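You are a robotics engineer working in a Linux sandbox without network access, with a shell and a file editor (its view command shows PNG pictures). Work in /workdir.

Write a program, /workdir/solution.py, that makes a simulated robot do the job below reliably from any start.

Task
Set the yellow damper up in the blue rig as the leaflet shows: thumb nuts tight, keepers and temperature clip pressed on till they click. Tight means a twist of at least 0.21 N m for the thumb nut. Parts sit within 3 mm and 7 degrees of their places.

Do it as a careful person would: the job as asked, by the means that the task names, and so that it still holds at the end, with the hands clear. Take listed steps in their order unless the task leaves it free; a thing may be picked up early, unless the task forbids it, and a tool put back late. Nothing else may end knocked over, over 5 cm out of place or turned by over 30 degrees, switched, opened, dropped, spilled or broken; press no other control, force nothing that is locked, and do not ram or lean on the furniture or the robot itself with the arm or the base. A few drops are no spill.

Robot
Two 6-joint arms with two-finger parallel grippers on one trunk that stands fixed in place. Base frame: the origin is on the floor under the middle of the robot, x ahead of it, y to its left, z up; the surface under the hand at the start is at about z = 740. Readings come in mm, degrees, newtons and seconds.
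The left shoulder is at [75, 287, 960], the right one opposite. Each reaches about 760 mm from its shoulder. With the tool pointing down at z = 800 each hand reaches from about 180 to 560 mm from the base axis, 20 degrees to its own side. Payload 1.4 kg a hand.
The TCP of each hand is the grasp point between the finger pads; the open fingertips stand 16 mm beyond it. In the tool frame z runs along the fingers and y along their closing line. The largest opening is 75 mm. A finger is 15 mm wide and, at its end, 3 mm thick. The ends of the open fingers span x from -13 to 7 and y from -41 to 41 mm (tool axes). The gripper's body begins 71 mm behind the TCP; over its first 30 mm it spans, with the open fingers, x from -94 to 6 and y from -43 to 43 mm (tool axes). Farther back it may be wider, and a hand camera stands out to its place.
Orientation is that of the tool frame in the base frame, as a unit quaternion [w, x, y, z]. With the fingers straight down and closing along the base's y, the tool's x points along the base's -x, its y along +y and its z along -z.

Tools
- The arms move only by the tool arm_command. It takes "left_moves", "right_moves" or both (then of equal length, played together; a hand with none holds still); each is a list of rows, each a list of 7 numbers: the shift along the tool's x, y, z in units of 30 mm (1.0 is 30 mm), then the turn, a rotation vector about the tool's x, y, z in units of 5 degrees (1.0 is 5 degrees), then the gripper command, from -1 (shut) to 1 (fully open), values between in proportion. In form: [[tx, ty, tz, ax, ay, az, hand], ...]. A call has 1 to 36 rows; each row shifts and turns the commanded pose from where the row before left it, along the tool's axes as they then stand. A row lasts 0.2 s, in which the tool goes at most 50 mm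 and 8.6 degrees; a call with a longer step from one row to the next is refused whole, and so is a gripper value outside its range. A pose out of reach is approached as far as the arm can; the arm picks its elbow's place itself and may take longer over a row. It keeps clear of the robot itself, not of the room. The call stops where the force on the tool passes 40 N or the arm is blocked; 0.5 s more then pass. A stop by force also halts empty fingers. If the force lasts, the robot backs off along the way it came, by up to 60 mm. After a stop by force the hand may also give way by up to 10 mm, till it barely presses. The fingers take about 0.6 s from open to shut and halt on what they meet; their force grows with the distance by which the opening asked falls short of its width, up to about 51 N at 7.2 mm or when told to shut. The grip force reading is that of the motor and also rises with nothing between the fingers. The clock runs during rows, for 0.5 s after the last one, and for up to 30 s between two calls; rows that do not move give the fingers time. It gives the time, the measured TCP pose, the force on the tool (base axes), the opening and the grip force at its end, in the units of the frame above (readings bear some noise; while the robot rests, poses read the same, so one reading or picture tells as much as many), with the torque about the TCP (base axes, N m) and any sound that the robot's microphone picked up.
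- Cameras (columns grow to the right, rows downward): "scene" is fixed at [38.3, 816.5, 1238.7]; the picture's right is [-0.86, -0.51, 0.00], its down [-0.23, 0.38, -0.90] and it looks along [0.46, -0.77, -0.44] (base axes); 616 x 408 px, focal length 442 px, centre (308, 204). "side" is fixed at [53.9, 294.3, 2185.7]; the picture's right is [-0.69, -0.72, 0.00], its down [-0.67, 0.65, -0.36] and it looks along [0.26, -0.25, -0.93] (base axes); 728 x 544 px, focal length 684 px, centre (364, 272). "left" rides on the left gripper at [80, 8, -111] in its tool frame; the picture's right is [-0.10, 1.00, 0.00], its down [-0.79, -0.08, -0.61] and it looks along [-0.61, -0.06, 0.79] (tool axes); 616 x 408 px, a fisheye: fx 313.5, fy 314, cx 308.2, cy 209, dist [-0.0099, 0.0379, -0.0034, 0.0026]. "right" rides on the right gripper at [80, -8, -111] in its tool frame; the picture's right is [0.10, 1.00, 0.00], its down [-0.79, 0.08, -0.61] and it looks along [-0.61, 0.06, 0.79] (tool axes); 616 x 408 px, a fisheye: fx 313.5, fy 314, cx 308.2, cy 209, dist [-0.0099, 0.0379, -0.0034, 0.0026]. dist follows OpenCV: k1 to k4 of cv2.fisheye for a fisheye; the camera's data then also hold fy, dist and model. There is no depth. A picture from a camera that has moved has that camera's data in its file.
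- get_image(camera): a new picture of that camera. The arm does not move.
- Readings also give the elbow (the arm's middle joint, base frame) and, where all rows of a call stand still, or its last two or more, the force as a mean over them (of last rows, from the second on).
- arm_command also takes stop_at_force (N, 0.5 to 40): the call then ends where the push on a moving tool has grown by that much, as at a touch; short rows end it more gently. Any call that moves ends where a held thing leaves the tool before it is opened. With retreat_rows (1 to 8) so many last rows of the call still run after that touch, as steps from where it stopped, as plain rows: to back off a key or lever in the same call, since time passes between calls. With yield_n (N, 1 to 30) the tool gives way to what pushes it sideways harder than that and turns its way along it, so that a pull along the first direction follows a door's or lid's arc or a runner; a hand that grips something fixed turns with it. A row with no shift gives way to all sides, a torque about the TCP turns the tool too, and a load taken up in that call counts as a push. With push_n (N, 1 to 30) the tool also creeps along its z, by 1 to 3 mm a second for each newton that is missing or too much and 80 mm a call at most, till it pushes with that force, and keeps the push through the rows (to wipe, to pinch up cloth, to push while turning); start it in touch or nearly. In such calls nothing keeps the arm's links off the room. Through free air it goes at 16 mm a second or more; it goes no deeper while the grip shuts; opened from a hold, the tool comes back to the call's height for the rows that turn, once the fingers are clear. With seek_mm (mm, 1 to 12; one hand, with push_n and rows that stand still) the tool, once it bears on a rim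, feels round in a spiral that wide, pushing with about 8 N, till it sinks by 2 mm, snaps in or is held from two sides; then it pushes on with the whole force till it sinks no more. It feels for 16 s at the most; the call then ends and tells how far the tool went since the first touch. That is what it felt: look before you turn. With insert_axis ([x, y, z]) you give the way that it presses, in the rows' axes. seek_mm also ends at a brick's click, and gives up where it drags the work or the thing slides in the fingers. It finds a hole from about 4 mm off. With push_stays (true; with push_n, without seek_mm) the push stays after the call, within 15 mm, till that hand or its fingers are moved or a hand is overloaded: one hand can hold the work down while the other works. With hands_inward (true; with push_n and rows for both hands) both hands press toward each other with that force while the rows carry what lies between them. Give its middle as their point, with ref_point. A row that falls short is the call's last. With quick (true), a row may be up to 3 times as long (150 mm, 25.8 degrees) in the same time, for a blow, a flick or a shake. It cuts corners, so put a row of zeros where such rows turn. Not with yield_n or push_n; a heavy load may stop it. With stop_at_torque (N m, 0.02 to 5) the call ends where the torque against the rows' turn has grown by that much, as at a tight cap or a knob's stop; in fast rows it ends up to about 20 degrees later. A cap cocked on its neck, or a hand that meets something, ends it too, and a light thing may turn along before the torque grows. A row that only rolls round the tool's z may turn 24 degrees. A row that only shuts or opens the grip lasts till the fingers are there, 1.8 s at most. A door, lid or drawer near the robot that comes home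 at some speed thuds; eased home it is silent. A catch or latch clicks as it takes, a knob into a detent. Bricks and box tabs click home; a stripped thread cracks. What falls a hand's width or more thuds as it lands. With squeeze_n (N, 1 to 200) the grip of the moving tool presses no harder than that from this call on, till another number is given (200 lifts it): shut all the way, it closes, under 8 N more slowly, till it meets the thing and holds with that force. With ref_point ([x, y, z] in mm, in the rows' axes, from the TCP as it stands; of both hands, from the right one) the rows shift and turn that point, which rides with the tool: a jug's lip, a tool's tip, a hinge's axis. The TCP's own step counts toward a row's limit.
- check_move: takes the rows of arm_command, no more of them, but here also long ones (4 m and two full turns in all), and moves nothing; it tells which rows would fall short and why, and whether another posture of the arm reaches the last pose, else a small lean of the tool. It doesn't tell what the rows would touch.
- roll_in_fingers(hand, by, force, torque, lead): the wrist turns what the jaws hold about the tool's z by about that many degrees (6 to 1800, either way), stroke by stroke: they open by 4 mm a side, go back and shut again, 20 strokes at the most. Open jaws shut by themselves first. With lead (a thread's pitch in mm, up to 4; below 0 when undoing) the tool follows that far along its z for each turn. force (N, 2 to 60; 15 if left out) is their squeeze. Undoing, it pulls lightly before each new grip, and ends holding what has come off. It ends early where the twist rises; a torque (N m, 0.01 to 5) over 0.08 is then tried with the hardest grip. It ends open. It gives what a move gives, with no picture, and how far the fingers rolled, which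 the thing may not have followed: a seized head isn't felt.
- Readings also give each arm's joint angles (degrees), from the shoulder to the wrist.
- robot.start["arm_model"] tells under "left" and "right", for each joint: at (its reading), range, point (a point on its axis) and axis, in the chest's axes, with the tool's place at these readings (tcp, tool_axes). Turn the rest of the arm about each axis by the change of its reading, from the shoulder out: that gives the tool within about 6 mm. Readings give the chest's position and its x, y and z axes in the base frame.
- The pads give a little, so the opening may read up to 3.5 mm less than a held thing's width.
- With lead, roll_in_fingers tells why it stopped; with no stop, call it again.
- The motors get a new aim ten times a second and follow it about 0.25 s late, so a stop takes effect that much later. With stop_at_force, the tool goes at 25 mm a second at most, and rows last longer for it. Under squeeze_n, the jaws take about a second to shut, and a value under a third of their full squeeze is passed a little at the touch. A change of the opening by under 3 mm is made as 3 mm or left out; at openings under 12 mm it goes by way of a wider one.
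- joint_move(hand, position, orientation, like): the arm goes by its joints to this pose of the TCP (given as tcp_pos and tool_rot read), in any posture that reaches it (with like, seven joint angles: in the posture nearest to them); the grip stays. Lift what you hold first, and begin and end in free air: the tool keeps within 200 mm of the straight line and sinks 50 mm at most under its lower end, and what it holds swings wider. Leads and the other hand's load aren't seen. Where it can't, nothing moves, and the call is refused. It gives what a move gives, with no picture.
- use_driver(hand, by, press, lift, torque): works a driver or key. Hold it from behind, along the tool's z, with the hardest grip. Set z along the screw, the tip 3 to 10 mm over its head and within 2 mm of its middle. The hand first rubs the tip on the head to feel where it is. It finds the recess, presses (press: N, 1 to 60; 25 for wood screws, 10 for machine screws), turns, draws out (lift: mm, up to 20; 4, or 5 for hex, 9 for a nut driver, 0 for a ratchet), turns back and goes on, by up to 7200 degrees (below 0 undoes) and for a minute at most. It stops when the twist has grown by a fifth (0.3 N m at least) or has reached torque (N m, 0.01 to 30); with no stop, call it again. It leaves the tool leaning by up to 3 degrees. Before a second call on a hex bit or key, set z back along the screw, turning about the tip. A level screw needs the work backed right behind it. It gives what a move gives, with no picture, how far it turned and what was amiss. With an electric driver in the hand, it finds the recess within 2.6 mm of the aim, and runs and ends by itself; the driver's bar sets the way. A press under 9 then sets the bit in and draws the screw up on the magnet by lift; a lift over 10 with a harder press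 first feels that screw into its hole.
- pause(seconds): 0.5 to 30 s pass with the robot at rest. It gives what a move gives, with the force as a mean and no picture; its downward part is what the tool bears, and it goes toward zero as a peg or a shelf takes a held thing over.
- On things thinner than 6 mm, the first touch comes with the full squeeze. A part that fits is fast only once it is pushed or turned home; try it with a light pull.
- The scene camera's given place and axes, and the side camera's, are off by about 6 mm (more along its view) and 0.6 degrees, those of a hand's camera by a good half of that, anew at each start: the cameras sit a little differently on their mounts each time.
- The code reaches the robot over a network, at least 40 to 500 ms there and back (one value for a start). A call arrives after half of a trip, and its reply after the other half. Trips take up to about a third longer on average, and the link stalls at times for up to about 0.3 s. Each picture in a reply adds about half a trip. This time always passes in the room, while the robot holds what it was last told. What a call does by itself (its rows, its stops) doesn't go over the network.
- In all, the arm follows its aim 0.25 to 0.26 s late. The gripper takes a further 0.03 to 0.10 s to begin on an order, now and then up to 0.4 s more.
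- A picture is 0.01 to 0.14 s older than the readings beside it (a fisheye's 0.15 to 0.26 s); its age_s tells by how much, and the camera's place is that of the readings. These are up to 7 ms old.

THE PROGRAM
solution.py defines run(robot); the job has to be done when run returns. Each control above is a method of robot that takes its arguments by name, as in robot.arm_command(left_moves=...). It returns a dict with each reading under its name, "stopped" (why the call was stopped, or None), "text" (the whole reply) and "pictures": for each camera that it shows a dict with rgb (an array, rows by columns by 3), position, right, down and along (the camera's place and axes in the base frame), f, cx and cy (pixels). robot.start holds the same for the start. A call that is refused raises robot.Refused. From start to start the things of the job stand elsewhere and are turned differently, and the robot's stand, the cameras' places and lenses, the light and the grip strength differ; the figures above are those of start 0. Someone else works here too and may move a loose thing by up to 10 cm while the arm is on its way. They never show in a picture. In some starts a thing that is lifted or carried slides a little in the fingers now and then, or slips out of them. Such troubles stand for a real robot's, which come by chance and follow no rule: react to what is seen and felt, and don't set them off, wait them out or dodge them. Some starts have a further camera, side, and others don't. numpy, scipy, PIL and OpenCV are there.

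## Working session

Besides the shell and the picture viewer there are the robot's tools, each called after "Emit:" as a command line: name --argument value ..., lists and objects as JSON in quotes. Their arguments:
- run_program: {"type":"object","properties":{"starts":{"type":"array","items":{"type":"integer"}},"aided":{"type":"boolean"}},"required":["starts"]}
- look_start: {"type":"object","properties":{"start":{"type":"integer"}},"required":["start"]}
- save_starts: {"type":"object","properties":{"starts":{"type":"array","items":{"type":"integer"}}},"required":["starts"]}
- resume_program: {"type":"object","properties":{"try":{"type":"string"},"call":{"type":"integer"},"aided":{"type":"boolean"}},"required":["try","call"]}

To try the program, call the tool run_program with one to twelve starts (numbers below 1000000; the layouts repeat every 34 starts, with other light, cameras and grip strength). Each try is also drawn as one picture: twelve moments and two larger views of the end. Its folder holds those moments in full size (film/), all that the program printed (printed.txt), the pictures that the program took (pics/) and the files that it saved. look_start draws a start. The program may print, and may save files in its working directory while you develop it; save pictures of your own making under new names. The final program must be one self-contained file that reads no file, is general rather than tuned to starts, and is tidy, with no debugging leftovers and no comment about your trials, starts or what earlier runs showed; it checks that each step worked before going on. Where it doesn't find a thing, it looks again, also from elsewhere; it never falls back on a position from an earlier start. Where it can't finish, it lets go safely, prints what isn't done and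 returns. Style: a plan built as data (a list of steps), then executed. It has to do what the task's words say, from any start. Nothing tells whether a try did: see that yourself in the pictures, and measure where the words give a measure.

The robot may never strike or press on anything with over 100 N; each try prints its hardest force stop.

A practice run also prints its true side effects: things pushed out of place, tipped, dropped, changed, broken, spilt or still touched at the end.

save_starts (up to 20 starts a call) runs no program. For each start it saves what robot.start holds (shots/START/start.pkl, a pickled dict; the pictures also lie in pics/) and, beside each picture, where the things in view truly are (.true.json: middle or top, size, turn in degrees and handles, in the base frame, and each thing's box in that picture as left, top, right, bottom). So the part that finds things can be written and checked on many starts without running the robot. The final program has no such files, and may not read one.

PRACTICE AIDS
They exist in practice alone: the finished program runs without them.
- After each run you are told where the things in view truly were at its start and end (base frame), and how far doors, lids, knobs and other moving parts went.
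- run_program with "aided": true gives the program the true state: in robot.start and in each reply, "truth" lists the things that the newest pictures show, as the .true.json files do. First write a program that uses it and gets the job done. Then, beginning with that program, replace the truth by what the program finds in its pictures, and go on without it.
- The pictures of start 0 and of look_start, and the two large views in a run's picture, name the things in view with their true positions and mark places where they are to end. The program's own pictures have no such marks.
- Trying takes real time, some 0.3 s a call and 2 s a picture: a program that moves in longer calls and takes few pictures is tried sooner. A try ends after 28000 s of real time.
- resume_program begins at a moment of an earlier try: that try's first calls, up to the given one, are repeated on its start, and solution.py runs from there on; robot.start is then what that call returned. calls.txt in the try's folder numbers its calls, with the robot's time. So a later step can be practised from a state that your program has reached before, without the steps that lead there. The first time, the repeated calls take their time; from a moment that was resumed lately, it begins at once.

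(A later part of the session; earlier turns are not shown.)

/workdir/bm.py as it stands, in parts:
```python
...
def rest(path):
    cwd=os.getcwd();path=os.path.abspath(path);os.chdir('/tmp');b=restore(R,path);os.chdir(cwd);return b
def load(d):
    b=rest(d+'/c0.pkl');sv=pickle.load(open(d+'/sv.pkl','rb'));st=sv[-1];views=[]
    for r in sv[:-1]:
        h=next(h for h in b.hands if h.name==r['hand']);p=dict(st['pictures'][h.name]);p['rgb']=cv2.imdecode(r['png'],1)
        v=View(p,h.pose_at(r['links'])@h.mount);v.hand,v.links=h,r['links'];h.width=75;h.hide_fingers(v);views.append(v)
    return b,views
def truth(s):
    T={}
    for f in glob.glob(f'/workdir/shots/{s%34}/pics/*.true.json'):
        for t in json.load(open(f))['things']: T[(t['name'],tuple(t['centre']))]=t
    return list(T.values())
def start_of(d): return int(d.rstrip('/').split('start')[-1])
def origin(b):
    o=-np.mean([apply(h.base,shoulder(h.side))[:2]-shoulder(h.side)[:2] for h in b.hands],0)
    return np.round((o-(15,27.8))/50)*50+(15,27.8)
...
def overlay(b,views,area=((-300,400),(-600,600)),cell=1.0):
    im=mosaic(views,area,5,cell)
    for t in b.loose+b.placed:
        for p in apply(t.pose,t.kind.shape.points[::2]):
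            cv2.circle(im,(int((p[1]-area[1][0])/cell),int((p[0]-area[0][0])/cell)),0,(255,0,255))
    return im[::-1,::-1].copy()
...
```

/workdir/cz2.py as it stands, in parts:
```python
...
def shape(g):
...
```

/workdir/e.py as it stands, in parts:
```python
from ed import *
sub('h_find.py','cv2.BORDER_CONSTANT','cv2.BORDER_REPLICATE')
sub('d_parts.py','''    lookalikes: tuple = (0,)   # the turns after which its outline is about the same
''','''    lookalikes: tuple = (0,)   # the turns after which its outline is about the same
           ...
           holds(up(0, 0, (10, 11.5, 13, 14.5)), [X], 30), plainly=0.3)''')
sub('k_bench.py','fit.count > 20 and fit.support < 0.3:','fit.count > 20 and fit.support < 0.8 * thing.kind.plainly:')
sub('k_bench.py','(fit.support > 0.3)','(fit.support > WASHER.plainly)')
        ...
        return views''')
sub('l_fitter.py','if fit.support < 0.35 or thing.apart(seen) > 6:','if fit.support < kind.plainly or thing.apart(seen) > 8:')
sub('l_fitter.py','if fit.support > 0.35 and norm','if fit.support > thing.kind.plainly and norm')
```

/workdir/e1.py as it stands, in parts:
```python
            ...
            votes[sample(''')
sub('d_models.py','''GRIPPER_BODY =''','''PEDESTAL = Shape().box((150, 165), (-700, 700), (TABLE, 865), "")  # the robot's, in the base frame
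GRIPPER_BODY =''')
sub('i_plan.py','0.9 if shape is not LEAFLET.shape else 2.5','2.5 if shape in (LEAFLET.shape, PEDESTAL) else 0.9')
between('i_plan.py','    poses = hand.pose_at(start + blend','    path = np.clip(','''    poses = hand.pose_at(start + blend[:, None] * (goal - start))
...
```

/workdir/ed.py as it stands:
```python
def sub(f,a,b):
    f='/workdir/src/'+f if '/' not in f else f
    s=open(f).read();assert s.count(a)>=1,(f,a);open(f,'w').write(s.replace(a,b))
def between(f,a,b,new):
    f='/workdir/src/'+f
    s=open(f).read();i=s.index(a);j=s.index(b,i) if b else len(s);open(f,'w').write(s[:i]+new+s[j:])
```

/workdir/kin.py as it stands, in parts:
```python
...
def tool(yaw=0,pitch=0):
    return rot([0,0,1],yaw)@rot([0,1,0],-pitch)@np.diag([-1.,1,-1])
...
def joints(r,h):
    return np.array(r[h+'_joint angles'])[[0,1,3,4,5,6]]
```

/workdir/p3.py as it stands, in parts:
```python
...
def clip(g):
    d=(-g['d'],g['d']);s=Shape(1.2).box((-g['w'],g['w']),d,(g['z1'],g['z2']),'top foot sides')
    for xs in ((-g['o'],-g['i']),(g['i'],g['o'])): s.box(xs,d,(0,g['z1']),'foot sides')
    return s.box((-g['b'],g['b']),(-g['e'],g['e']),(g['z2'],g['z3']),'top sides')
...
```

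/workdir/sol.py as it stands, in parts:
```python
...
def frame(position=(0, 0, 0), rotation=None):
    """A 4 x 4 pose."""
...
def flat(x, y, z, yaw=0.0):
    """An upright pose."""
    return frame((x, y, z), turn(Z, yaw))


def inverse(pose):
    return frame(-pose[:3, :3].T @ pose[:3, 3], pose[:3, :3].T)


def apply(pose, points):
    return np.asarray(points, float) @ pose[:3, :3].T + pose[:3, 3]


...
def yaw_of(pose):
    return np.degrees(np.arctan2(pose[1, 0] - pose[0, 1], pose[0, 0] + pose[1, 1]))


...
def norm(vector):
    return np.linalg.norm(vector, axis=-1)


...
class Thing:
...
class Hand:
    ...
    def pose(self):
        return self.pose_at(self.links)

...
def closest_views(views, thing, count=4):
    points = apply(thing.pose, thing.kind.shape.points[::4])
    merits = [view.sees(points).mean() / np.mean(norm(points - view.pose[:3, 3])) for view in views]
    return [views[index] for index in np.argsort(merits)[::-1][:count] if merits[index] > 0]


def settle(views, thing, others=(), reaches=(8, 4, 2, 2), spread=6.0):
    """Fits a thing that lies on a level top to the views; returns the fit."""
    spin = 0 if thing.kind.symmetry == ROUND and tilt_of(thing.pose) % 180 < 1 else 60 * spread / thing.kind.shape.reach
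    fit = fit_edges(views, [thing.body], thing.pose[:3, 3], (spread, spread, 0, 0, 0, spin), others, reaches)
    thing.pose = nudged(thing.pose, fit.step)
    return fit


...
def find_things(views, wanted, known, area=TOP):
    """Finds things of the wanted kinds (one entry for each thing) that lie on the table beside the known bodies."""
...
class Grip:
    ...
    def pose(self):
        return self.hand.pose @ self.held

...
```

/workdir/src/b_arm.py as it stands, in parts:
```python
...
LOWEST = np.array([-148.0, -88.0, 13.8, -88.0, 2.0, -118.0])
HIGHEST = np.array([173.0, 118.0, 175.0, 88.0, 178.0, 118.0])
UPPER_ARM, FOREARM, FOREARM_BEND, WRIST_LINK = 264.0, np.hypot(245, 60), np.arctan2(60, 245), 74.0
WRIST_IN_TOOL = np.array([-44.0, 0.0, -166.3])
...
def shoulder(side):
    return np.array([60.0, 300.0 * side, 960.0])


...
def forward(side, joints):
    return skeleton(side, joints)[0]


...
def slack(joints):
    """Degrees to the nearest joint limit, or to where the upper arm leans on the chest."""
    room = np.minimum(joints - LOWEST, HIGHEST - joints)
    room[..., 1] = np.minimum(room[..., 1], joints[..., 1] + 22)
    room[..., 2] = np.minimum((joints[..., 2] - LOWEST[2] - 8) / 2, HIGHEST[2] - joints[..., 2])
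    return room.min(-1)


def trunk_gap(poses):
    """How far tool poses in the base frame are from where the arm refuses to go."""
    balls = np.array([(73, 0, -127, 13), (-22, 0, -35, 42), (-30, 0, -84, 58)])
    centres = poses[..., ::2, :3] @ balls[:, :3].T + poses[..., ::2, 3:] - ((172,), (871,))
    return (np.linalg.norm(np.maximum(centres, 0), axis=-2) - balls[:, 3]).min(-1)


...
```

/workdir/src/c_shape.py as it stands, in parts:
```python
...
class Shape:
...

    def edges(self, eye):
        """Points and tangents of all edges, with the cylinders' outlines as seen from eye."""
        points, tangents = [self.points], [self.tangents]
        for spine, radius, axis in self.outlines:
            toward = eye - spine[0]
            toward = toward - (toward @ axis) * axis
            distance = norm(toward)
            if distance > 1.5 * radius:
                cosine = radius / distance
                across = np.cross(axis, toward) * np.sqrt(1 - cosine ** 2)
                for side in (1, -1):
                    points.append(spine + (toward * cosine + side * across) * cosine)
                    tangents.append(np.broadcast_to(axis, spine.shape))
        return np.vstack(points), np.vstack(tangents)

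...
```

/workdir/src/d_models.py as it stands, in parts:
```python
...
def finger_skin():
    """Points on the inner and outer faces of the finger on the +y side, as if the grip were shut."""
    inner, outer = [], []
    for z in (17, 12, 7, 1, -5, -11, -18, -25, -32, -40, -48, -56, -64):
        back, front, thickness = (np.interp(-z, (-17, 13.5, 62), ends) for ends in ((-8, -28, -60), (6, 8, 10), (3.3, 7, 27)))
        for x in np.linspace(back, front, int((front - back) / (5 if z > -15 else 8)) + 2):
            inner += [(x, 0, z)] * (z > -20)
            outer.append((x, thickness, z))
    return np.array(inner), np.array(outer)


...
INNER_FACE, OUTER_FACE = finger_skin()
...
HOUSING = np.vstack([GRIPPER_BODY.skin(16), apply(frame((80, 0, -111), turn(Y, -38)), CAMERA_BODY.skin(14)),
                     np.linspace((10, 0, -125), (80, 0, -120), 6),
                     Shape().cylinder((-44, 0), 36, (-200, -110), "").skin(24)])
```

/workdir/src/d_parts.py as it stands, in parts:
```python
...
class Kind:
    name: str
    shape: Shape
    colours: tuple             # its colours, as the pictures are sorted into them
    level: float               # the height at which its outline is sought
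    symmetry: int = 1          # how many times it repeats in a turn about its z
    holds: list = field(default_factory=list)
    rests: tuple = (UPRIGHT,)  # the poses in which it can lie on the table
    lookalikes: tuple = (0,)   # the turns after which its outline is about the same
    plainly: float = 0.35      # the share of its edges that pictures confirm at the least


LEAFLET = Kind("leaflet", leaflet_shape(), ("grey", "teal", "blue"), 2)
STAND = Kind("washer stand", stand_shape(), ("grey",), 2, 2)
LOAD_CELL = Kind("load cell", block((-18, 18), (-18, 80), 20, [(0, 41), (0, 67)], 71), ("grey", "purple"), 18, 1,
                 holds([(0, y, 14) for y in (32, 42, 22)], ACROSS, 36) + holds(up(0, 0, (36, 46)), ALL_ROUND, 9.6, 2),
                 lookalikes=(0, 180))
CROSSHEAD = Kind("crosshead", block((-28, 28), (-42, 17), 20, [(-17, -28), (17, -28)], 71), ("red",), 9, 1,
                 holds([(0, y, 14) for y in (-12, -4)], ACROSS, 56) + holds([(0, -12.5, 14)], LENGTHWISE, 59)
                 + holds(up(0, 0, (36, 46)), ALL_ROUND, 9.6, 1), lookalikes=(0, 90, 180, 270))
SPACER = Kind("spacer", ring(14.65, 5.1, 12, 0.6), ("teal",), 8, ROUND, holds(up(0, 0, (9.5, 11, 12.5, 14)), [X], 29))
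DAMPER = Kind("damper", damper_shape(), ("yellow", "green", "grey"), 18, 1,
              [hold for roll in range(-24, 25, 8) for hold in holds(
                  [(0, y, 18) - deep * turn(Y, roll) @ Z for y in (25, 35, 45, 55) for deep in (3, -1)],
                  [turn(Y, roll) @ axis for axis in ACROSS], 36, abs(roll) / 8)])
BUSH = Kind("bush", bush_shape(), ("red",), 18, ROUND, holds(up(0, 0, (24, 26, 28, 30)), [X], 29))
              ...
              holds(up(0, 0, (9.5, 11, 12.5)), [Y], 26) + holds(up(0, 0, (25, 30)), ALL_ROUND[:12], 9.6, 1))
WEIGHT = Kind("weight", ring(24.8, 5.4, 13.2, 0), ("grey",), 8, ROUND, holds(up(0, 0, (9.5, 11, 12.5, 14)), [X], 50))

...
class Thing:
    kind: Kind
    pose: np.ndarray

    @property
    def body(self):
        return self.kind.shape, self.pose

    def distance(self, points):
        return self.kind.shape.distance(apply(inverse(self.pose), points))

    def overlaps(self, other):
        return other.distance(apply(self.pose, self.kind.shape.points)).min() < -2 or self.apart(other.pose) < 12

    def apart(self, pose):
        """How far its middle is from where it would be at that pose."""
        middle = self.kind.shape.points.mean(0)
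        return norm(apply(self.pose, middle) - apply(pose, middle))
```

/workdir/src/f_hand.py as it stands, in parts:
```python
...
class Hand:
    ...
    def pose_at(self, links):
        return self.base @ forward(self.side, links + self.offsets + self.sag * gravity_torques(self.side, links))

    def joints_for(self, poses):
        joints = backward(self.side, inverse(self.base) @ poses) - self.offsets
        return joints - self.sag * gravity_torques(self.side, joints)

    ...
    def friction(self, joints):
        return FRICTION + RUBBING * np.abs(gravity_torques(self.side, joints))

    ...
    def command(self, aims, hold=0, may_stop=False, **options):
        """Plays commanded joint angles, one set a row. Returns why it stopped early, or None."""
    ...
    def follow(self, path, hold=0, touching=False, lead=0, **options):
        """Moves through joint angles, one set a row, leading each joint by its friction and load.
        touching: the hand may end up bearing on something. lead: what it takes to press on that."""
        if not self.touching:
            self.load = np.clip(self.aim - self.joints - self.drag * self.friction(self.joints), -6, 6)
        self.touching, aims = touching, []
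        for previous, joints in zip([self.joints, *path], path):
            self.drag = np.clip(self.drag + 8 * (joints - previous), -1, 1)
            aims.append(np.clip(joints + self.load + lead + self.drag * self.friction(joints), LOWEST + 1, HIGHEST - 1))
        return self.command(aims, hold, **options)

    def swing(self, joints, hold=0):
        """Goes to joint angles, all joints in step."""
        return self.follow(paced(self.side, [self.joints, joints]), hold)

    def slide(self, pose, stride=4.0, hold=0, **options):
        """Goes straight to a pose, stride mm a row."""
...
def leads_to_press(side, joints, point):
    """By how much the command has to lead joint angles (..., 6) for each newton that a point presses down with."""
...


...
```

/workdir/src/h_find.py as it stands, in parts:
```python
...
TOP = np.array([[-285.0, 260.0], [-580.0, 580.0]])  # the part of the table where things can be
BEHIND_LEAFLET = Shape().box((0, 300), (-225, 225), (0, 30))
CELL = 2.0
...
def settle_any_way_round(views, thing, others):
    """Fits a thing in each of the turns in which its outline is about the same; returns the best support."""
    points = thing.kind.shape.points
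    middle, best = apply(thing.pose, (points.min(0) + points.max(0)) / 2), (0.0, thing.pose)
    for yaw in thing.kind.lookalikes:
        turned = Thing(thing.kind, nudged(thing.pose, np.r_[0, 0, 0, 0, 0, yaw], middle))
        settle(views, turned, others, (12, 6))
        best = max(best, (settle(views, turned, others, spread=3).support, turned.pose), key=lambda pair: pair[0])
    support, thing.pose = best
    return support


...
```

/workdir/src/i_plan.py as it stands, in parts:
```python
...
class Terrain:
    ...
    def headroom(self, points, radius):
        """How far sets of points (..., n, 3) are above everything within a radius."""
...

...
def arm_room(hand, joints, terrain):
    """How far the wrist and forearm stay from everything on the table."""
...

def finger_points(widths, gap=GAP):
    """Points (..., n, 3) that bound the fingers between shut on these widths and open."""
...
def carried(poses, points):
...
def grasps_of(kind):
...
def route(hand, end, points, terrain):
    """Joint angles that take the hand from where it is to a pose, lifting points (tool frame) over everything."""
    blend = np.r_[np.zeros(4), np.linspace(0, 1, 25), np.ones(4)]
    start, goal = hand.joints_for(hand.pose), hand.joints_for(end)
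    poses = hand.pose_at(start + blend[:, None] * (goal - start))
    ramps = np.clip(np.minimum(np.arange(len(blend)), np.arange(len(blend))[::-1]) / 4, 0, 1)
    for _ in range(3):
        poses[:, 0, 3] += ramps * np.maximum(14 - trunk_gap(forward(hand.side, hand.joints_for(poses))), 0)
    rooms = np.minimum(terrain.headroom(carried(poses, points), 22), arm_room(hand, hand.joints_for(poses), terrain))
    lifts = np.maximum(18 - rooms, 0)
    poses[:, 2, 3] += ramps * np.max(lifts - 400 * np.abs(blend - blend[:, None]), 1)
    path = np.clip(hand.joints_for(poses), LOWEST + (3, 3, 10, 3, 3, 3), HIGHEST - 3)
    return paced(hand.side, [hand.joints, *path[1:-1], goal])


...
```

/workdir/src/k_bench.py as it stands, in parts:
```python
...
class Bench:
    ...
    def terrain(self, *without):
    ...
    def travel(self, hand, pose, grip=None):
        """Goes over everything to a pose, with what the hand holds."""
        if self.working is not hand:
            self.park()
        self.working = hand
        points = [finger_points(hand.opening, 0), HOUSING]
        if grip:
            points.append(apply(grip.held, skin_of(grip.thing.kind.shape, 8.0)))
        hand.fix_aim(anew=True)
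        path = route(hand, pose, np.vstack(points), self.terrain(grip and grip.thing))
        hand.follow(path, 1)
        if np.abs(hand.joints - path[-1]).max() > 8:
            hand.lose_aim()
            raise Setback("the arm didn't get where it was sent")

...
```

```bash
cd /workdir && sed -n '/checkpoint c7/,/^\[522/p' runs/039_start27/log.txt | grep -v 'rig step\|base step\|held step\|pick look' | cut -c1-210; grep -h pulled runs/039*/log.txt | awk '{printf "%s ",$4}'; echo; grep -E '^(49[5-9]|5[01][0-9]) ' runs/039_start27/calls.log | cut -c1-130; grep -n 'missing\|washer 0' runs/039_start20/log.txt | head -20
```

```text
[381 781] checkpoint c7
[381 781] == washer on the load cell pin left 4.49 32 True 0.00 pitch 0.00 at [0. 0. 6.] [-70.43 394.67  19.  ]
[390 804] shut 29.90 32 [-0.84  0.24  0.48  0.13  0.09  0.31]
[409 837] dip [0.48 0.   0.  ] [1.07 0.4  0.31 0.62] -> [ -1.66  -0.18 -11.08] [-1.9  1.4  0.8]
[410 839] down [-0.51 -0.77 -0.25  0.19  0.03  0.27] [ 5.1 -1.9  0.4]
[415 846] after step [-0.7  -0.22  0.26  0.05 -0.05 -0.  ] sup 0.59 n 124
[415 846] STEP 7 ok cpu 1.16 [([463.0, 225.0, 821.0], 180.0, 0, [820.0, 823.0]), ([374.0, 415.0, 760.0], -110.0, 0, [759.0, 762.0])]
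[415 846] checkpoint c8
[415 846] == washer on the crosshead pin left 8.65 32 True 0.00 pitch 22.50 at [ 0. -0.  3.] [-91.96 337.9   19.  ]
[422 860] shut 30.80 32 [ 0.64  1.03 -0.13  0.16 -0.33  0.34]
[439 892] dip [ 0.45 -0.02  0.  ] [ 2.27  0.52  0.3  -0.41] -> [-0.71  1.05 -7.17] [-1.4  1.7  0.3]
[440 893] down [-0.71  0.74  0.73  0.07 -0.14 -0.07] [ 4.1 -2.3 -0.4]
[445 900] after step [-0.49 -0.07 -0.46 -0.04 -0.11 -0.  ] sup 0.51 n 112
[445 900] STEP 8 ok cpu 1.07 [([463.0, 225.0, 821.0], 180.0, 0, [820.0, 823.0]), ([464.0, -25.0, 821.0], 164.0, 0, [820.0, 823.0])]
[445 900] checkpoint c9
[445 900] == thumb nut tight on the load cell pin left 3.02 30 True 120.00 pitch 7.50 at [ 0. -0. 10.] [-167.3   404.31    0.  ]
[452 916] shut 29.20 30 [-0.4   0.59  0.64  0.14 -0.27 -0.47]
[483 972] dip [-1.07 -0.29  0.  ] [ 4.48  0.51 -0.19  2.1 ] -> [ 1.32 -0.11 -1.36] [-4.2  0.8  5.1]
[485 976] pulled 5.28 [ 0.79 -0.25  5.44]
[504 1014] dip [-0.04 -0.33  0.  ] [ 3.86 -0.9  -0.28  2.89] -> [ 0.75 -0.34 -1.52] [-3.8  0.2  5.2]
[506 1018] pulled 5.87 [ 1.39 -1.2   5.96]
[518 1042] SETBACK something is in the hand's way
[522 1050] SETBACK stopped in row 11 (left hand): the force on the tool passed its limit at 43 N (the readings are from after the stop); the commanded pose is now the measured one
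0.91 1.44 1.63 11.86 2.03 2.77 3.19 1.15 2.01 2.00 9.27 11.42 8.95 0.90 3.17 0.81 2.15 1.95 3.11 2.34 5.28 5.87 
495 arm_command 996.6 left [461.5, 225.8, 854.1] F[4.6, -1.1, -7.4] T[-0.03, -0.07, -0.09] w29.0 {'left_moves': 5} 
496 arm_command 998.5 left [461.6, 225.8, 854.2] F[4.5, -2.1, -7.2] T[-0.03, -0.02, -0.05] w29.0 {'left_moves': 5} 
497 arm_command 1000.4 left [461.6, 225.8, 854.2] F[4.0, 0.2, -8.7] T[-0.05, -0.05, -0.05] w29.0 {'left_moves': 5} 
498 arm_command 1002.3 left [457.9, 224.4, 870.0] F[-0.8, -1.3, -2.6] T[-0.03, -0.06, -0.01] w29.0 {'left_moves': 5} 
499 arm_command 1004.2 left [462.1, 226.8, 855.4] F[-3.0, 0.9, -0.1] T[-0.03, 0.05, 0.03] w29.0 {'left_moves': 5} 
500 arm_command 1006.1 left [463.0, 225.8, 853.5] F[-2.9, -0.9, -0.2] T[0.01, -0.01, 0.04] w29.0 {'left_moves': 5} 
501 arm_command 1008.0 left [463.2, 225.9, 853.5] F[-3.0, 0.6, -0.2] T[0.01, -0.01, 0.05] w29.0 {'left_moves': 5} 
502 arm_command 1009.9 left [462.9, 225.4, 853.7] F[-2.9, 0.3, -1.3] T[0.0, 0.07, 0.04] w29.0 {'left_moves': 5} 
503 arm_command 1012.0 left [462.3, 225.3, 848.6] F[-4.4, 0.7, 1.8] T[0.21, 0.16, 0.01] w29.0 {'left_moves': 6} 
504 arm_command 1013.5 left [462.3, 225.1, 848.4] F[-3.8, 0.2, 5.2] T[0.26, 0.18, 0.03] w29.0 {'left_moves': 3} 
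505 arm_command 1016.1 left [463.0, 224.3, 848.4] F[-5.2, 1.3, 0.9] T[-0.02, 0.04, 0.05] w29.0 {'left_moves': 8, 'stop_at_torque':
506 arm_command 1018.0 left [463.0, 223.4, 854.8] F[-4.0, 1.3, -8.8] T[0.01, 0.02, 0.03] w29.0 {'left_moves': 5} 
507 arm_command 1023.4 left [465.2, 224.3, 850.1] F[4.1, -0.9, -4.3] T[-0.23, 0.03, -0.04] w29.0 {'left_moves': 22} 
508 pause 1024.7 right [173.0, -550.0, 965.5] F[-0.8, -0.7, 0.4] T[0.0, 0.0, 0.01] w38.5 {'seconds': 0.5} 
510 arm_command 1027.0 left [465.1, 224.2, 850.2] F[-3.5, 0.3, -7.2] T[-0.08, -0.02, -0.06] w29.0 {'left_moves': 3} 
511 arm_command 1028.8 left [466.6, 224.4, 851.9] F[0.4, -0.9, -9.0] T[0.0, 0.03, 0.0] w29.0 {'left_moves': 5} 
512 arm_command 1030.8 left [466.8, 224.6, 852.3] F[-1.3, -0.2, -9.5] T[-0.05, -0.01, 0.0] w29.0 {'left_moves': 5} 
513 arm_command 1032.6 left [466.9, 225.3, 852.8] F[0.3, -1.3, -10.3] T[-0.13, 0.04, -0.04] w29.0 {'left_moves': 5} 
514 arm_command 1034.5 left [467.1, 225.5, 853.0] F[-0.1, -0.9, -10.2] T[-0.18, 0.05, 0.02] w29.0 {'left_moves': 5} 
515 arm_command 1036.4 left [467.2, 225.6, 853.2] F[0.6, -1.0, -9.8] T[-0.16, 0.05, 0.07] w29.0 {'left_moves': 5} 
516 arm_command 1038.3 left [467.5, 225.7, 854.0] F[-0.8, -1.2, -10.4] T[-0.15, 0.08, 0.04] w29.0 {'left_moves': 5} 
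517 arm_command 1040.2 left [467.4, 224.9, 854.7] F[0.2, -0.3, -10.6] T[-0.14, 0.07, -0.01] w29.0 {'left_moves': 5} 
518 arm_command 1042.1 left [467.4, 225.0, 854.9] F[1.6, -0.4, -11.2] T[-0.15, 0.12, 0.01] w29.0 {'left_moves': 5} 
519 arm_command 1043.6 left [465.7, 224.5, 850.4] F[0.9, 0.3, -5.4] T[-0.01, 0.05, -0.03] w29.0 {'left_moves': 3} 
3:[84 156] washer 0.45 642 [ 0.07  0.18  0.   -0.    0.    0.  ]
4:[84 156] washer 0.39 610 [ 0.24  0.52  0.   -0.    0.   -0.  ]
5:[84 156] missing ['keeper']
6:[158 299] missing ['keeper']
409:[1475 2609] missing ['keeper']
411:[1547 2732] missing ['keeper']
413:[1621 2860] missing ['keeper']
415:[1697 2989] missing ['keeper']
417:[1773 3117] missing ['keeper']
419:[1851 3254] missing ['keeper']
```

```bash
cd /workdir && cat > t9.py <<'E'
from bm import *
b,views=load('runs/039_start20')
print([(t.kind.name,t.pose[:2,3].round()) for t in b.loose if t.kind in (KEEPER,LEAFLET)],[(np.array(t['centre'][:2])-origin(b)) for t in truth(20) if 'keeper' in t['name']])
cv2.imwrite('v/a.png',overlay(b,views,cell=0.9))
E
python t9.py
```

```text
[('leaflet', array([174.,  45.])), ('keeper', array([ -56., -272.]))] [array([177. , 233.2])]
```

View /workdir/v/a.png

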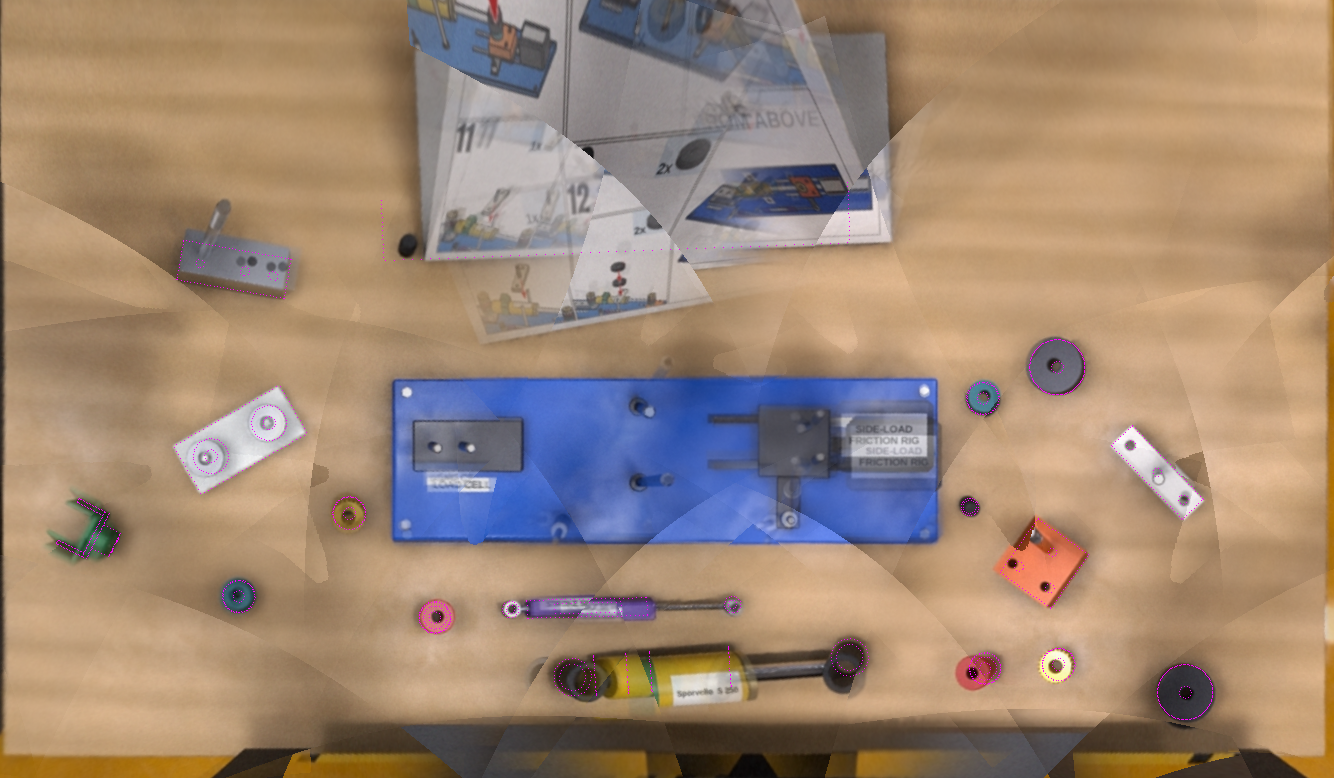

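```bash
cd /workdir && cat > t9.py <<'E'
from bm import *
for d in sorted(glob.glob('runs/03[89]_*')+glob.glob('runs/040_*'),key=start_of):
    b,views=load(d);L=find_things(views,[LEAFLET],[(RIG,frame())])
    if not L: print(d,'none');continue
    t=L[0];near=closest_views(views,t);out=[]
    for dy in np.arange(-60,61,12):
        u=Thing(LEAFLET,t.pose@flat(0,dy,0));f=settle(near,u,[(RIG,frame())],(6,3,2),4);out.append((f.support,(inverse(t.pose)@u.pose)[1,3]))
    best=max(out);print(start_of(d),t.pose[:2,3].round(),'own %.2f'%out[5][0],'best %.2f at %.0f'%best,flush=True)
E
python t9.py | paste - - 
```

```text
0 [177.  58.] own 0.78 best 0.78 at 0	1 [170.   4.] own 0.47 best 0.47 at -0
2 [186.  24.] own 0.77 best 0.77 at -0	3 [185.  23.] own 0.64 best 0.64 at 0
4 [193.  84.] own 0.67 best 0.67 at 0	5 [189. -79.] own 0.69 best 0.69 at -0
6 [145. 135.] own 0.65 best 0.65 at -1	7 [151.  20.] own 0.76 best 0.76 at -0
8 [143.  84.] own 0.66 best 0.66 at -0	9 [138.  34.] own 0.42 best 0.44 at -13
10 [174. -77.] own 0.65 best 0.65 at -0	11 [191.  63.] own 0.63 best 0.63 at 0
12 [166.  29.] own 0.73 best 0.73 at 0	13 [201. -47.] own 0.80 best 0.80 at -0
14 [209.  27.] own 0.80 best 0.80 at 0	15 [142. -73.] own 0.70 best 0.70 at -0
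16 [153.  52.] own 0.60 best 0.60 at 0	17 [155. -65.] own 0.74 best 0.74 at -0
18 [182. 112.] own 0.70 best 0.70 at -0	19 [161. -17.] own 0.60 best 0.60 at 0
20 [174.  45.] own 0.50 best 0.61 at -38	21 [128.  -5.] own 0.59 best 0.59 at -0
22 [158. -18.] own 0.73 best 0.73 at 0	23 [187. -53.] own 0.74 best 0.74 at -0
24 [170. -93.] own 0.67 best 0.67 at 0	25 [176.  72.] own 0.71 best 0.71 at 0
26 [198.  10.] own 0.66 best 0.66 at 0	27 [192.  18.] own 0.66 best 0.66 at 0
28 [189. -53.] own 0.74 best 0.74 at -0	29 [178.   8.] own 0.74 best 0.75 at 10
30 [160.  16.] own 0.58 best 0.58 at 0	31 [191. -69.] own 0.68 best 0.68 at -0
32 [180.  55.] own 0.78 best 0.78 at 0	33 [157.  56.] own 0.61 best 0.61 at -0
```

```bash
cd /workdir && rm -rf src_bak2 && cp -r src src_bak2 && grep -oh 'heard: [a-z ,]*' runs/039*/calls.log | sort | uniq -c; cat > e9.py <<'E'
from ed import *
# reach
sub('b_arm.py','(joints[..., 2] - LOWEST[2] - 8) / 2','(joints[..., 2] - STRAIGHTEST) / 2')
sub('b_arm.py','UPPER_ARM, FOREARM, FOREARM_BEND','STRAIGHTEST = 28.0  # the elbow angle below which the arm can\'t be relied on\nUPPER_ARM, FOREARM, FOREARM_BEND')
sub('f_hand.py','''    @property
    def pose(self):
        return self.pose_at(self.links)
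''','''    def within_reach(self, poses):
        """The poses, drawn toward the shoulder where the elbow would be too straight."""
        inward = (apply(self.base, shoulder(self.side)) - poses[..., :3, 3]) * (1, 1, 0)
        poses = poses.copy()
        for _ in range(50):
            poses[..., :3, 3] += inward / 300 * (self.joints_for(poses)[..., 2:3] < STRAIGHTEST + 4)
        return poses

    @property
    def pose(self):
        return self.pose_at(self.links)
''')
sub('f_hand.py','''        for previous, joints in zip([self.joints, *path], path):
            self.drag = np.clip(self.drag + 8 * (joints - previous), -1, 1)
            aims.append(np.clip(joints + self.load + lead + self.drag * self.friction(joints), LOWEST + 1, HIGHEST - 1))
        return self.command(aims, hold, **options)
''','''        for previous, joints in zip([self.joints, *path], path):
            self.drag = np.clip(self.drag + 8 * (joints - previous), -1, 1)
            aims.append(joints + self.load + self.drag * self.friction(joints))
        return self.command(np.clip(np.array(aims) + lead, LOWEST + 1, HIGHEST - 1), hold, **options)

    def leads_to_bear(self, path, weight, point):
        """How the leads have to change along a path for a weight (N) that hangs at a point of the tool."""
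        leads = weight * leads_to_press(self.side, np.vstack([self.joints, path]) + self.offsets, point)
        return leads[0] - leads[1:]
''')
sub('i_plan.py','''    path = np.clip(hand.joints_for(poses), LOWEST + (3, 3, 10, 3, 3, 3), HIGHEST - 3)''','''    path = np.clip(hand.joints_for(hand.within_reach(poses)), LOWEST + 3, HIGHEST - 3)''')
sub('k_bench.py','''        hand.follow(path, 1)
''','''        hand.follow(path, 1, lead=hand.leads_to_bear(path, grip.thing.kind.weight, grip.middle) if grip else 0)
''')
# finger hull
sub('d_models.py','''        back, front, thickness = (np.interp(-z, (-17, 13.5, 62), ends) for ends in ((-8, -28, -60), (6, 8, 10), (3.3, 7, 27)))
        for x in np.linspace(back, front, int((front - back) / (5 if z > -15 else 8)) + 2):''','''        back, front, thickness = (np.interp(-z, (-17, 13.5, 62), ends) for ends in ((-8, -44, -96), (6, 8, 10), (3.3, 8, 27)))
        for x in np.linspace(back, front, int((front - back) / (5 if z > -5 else 8)) + 2):''')
# kinds
sub('d_parts.py','''    lookalikes: tuple = (0,)   # the turns after which its outline is about the same
    plainly: float = 0.35      # the share of its edges that pictures confirm at the least
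''','''    lookalikes: tuple = ()     # the moves about its middle after which its outline is about the same
    plainly: float = 0.35      # the share of its edges that pictures confirm at the least
    weight: float = 0.0        # N, where it matters
''')
sub('d_parts.py','("grey", "teal", "blue"), 2)','("grey", "teal", "blue"), 2,\n               lookalikes=[flat(0, y, 0) for y in (-50, -25, 25, 50)])')
sub('d_parts.py','lookalikes=(0, 180))','lookalikes=[flat(0, 0, 0, 180)], weight=2.3)')
sub('d_parts.py','ALL_ROUND, 9.6, 1), lookalikes=(0, 90, 180, 270))','ALL_ROUND, 9.6, 1),\n                 lookalikes=[flat(0, 0, 0, yaw) for yaw in (90, 180, 270)], weight=1.9)')
sub('d_parts.py','36, abs(roll) / 8)])','36, abs(roll) / 8)], weight=6.3)')
sub('d_parts.py','[X], 50))','[X], 50),\n              weight=1.7)')
sub('d_parts.py','''        middle = self.kind.shape.points.mean(0)
        return norm(apply(self.pose, middle) - apply(pose, middle))''','''        return norm(apply(self.pose, self.kind.shape.middle) - apply(pose, self.kind.shape.middle))''')
sub('c_shape.py','''    def edges(self, eye):''','''    @property
    def middle(self):
        return self.points.mean(0)

    def edges(self, eye):''')
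between('h_find.py','    """Fits a thing in each of the turns','        settle(views, turned, others, (12, 6))','''    """Fits a thing in each of the poses in which its outline is about the same; returns the best support."""
    points = thing.kind.shape.points
    middle, best = frame((points.min(0) + points.max(0)) / 2), (0.0, thing.pose)
    for move in (frame(), *thing.kind.lookalikes):
        turned = Thing(thing.kind, thing.pose @ middle @ move @ inverse(middle))
''')
sub('h_find.py','(-225, 225), (0, 30))','(-212, 212), (0, 30))')
sub('l_fitter.py','''    @property
    def holds(self):''','''    @property
    def middle(self):
        return apply(self.held, self.thing.kind.shape.middle)

    @property
    def holds(self):''')
E
python e9.py && ./build.sh && python -c "
from bm import *
print(DAMPER.shape.middle,LOAD_CELL.shape.middle,len(INNER_FACE),len(OUTER_FACE))
b=rest('runs/039_start21/c4.pkl');t=[t for t in b.loose if t.kind is DAMPER][0];print(t.pose[:3,3],yaw_of(t.pose));T=b.terrain(t);g=grasps_of(DAMPER)
for h in b.hands:
    tools=(t.pose@g.poses)[0];ok=(tools[:,2,2]<-.36)&(abs(tools[:,2,1])<.45);tools=tools[ok];q=h.joints_for(tools)
    s=slack(q)>3;tg=trunk_gap(forward(h.side,q))>8;ho=T.headroom(carried(tools,HOUSING),11)>3;ar=arm_room(h,q,T)>5;fi=T.headroom(carried(tools,finger_points(np.full(len(tools),36.))),0)>1.2
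    print(h.name,len(tools),s.sum(),(s&tg).sum(),(s&tg&ho).sum(),(s&tg&ho&ar).sum(),(s&tg&ho&ar&fi).sum(),(s&ho&ar&fi).sum(),trunk_gap(forward(h.side,q))[s&ho&ar&fi].max(initial=-99))
print([(x.kind.name,x.pose[:2,3].round()) for x in b.loose if norm(x.pose[:2,3]-t.pose[:2,3])<170])
"
```

```text
     11 heard: snap
      5 heard: snap 
[-0.   17.62 19.71] [ 0.   31.69 12.84] 49 124
[-245.93    0.76   -0.  ] 21.208604725996356
left 1299 513 56 11 11 0 0 -99.0
right 1299 329 69 11 11 0 0 -99.0
[('damper', array([-246.,    1.])), ('sensor', array([-145.,    2.])), ('keeper', array([-112.,   25.]))]
```

```bash
cd /workdir; wc -l src/*; cat build.sh; cat solution.py
```

```text
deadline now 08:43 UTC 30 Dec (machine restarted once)
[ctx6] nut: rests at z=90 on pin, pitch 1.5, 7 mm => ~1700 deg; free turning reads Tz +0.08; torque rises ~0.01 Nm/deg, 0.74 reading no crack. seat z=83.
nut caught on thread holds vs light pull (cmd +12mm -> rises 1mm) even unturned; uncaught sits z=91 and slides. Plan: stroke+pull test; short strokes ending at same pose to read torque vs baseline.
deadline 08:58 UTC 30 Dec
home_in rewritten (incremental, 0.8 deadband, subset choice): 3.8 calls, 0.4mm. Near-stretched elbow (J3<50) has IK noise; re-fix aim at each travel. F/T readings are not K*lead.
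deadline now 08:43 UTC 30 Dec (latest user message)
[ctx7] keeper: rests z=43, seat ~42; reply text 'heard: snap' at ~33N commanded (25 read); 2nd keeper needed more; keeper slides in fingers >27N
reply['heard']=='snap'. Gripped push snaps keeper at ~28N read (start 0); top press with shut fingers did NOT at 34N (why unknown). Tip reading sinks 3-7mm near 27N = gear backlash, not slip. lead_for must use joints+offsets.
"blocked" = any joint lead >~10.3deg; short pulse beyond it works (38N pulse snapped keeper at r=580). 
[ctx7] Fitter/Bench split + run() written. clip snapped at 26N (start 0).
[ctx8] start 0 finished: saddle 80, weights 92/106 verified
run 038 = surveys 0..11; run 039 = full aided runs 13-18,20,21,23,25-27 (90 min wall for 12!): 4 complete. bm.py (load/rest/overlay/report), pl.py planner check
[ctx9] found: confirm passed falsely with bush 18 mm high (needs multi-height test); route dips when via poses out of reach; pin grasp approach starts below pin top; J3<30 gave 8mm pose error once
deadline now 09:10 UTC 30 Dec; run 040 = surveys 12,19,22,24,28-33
   80 src/a_geom.py
  108 src/b_arm.py
  136 src/c_shape.py
   73 src/d_models.py
  146 src/d_parts.py
  145 src/e_view.py
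  222 src/f_hand.py
  123 src/g_calibrate.py
  135 src/h_find.py
  212 src/i_plan.py
   43 src/j_steps.py
  136 src/k_bench.py
  357 src/l_fitter.py
   11 src/m_run.py
 1927 total
#!/bin/bash
cd /workdir; cat src/[a-y]_*.py > sol.py
import sys;sys.path.insert(0,'/workdir')
from dev import *
def run(robot):
    b=fresh(robot);survey(b)
```

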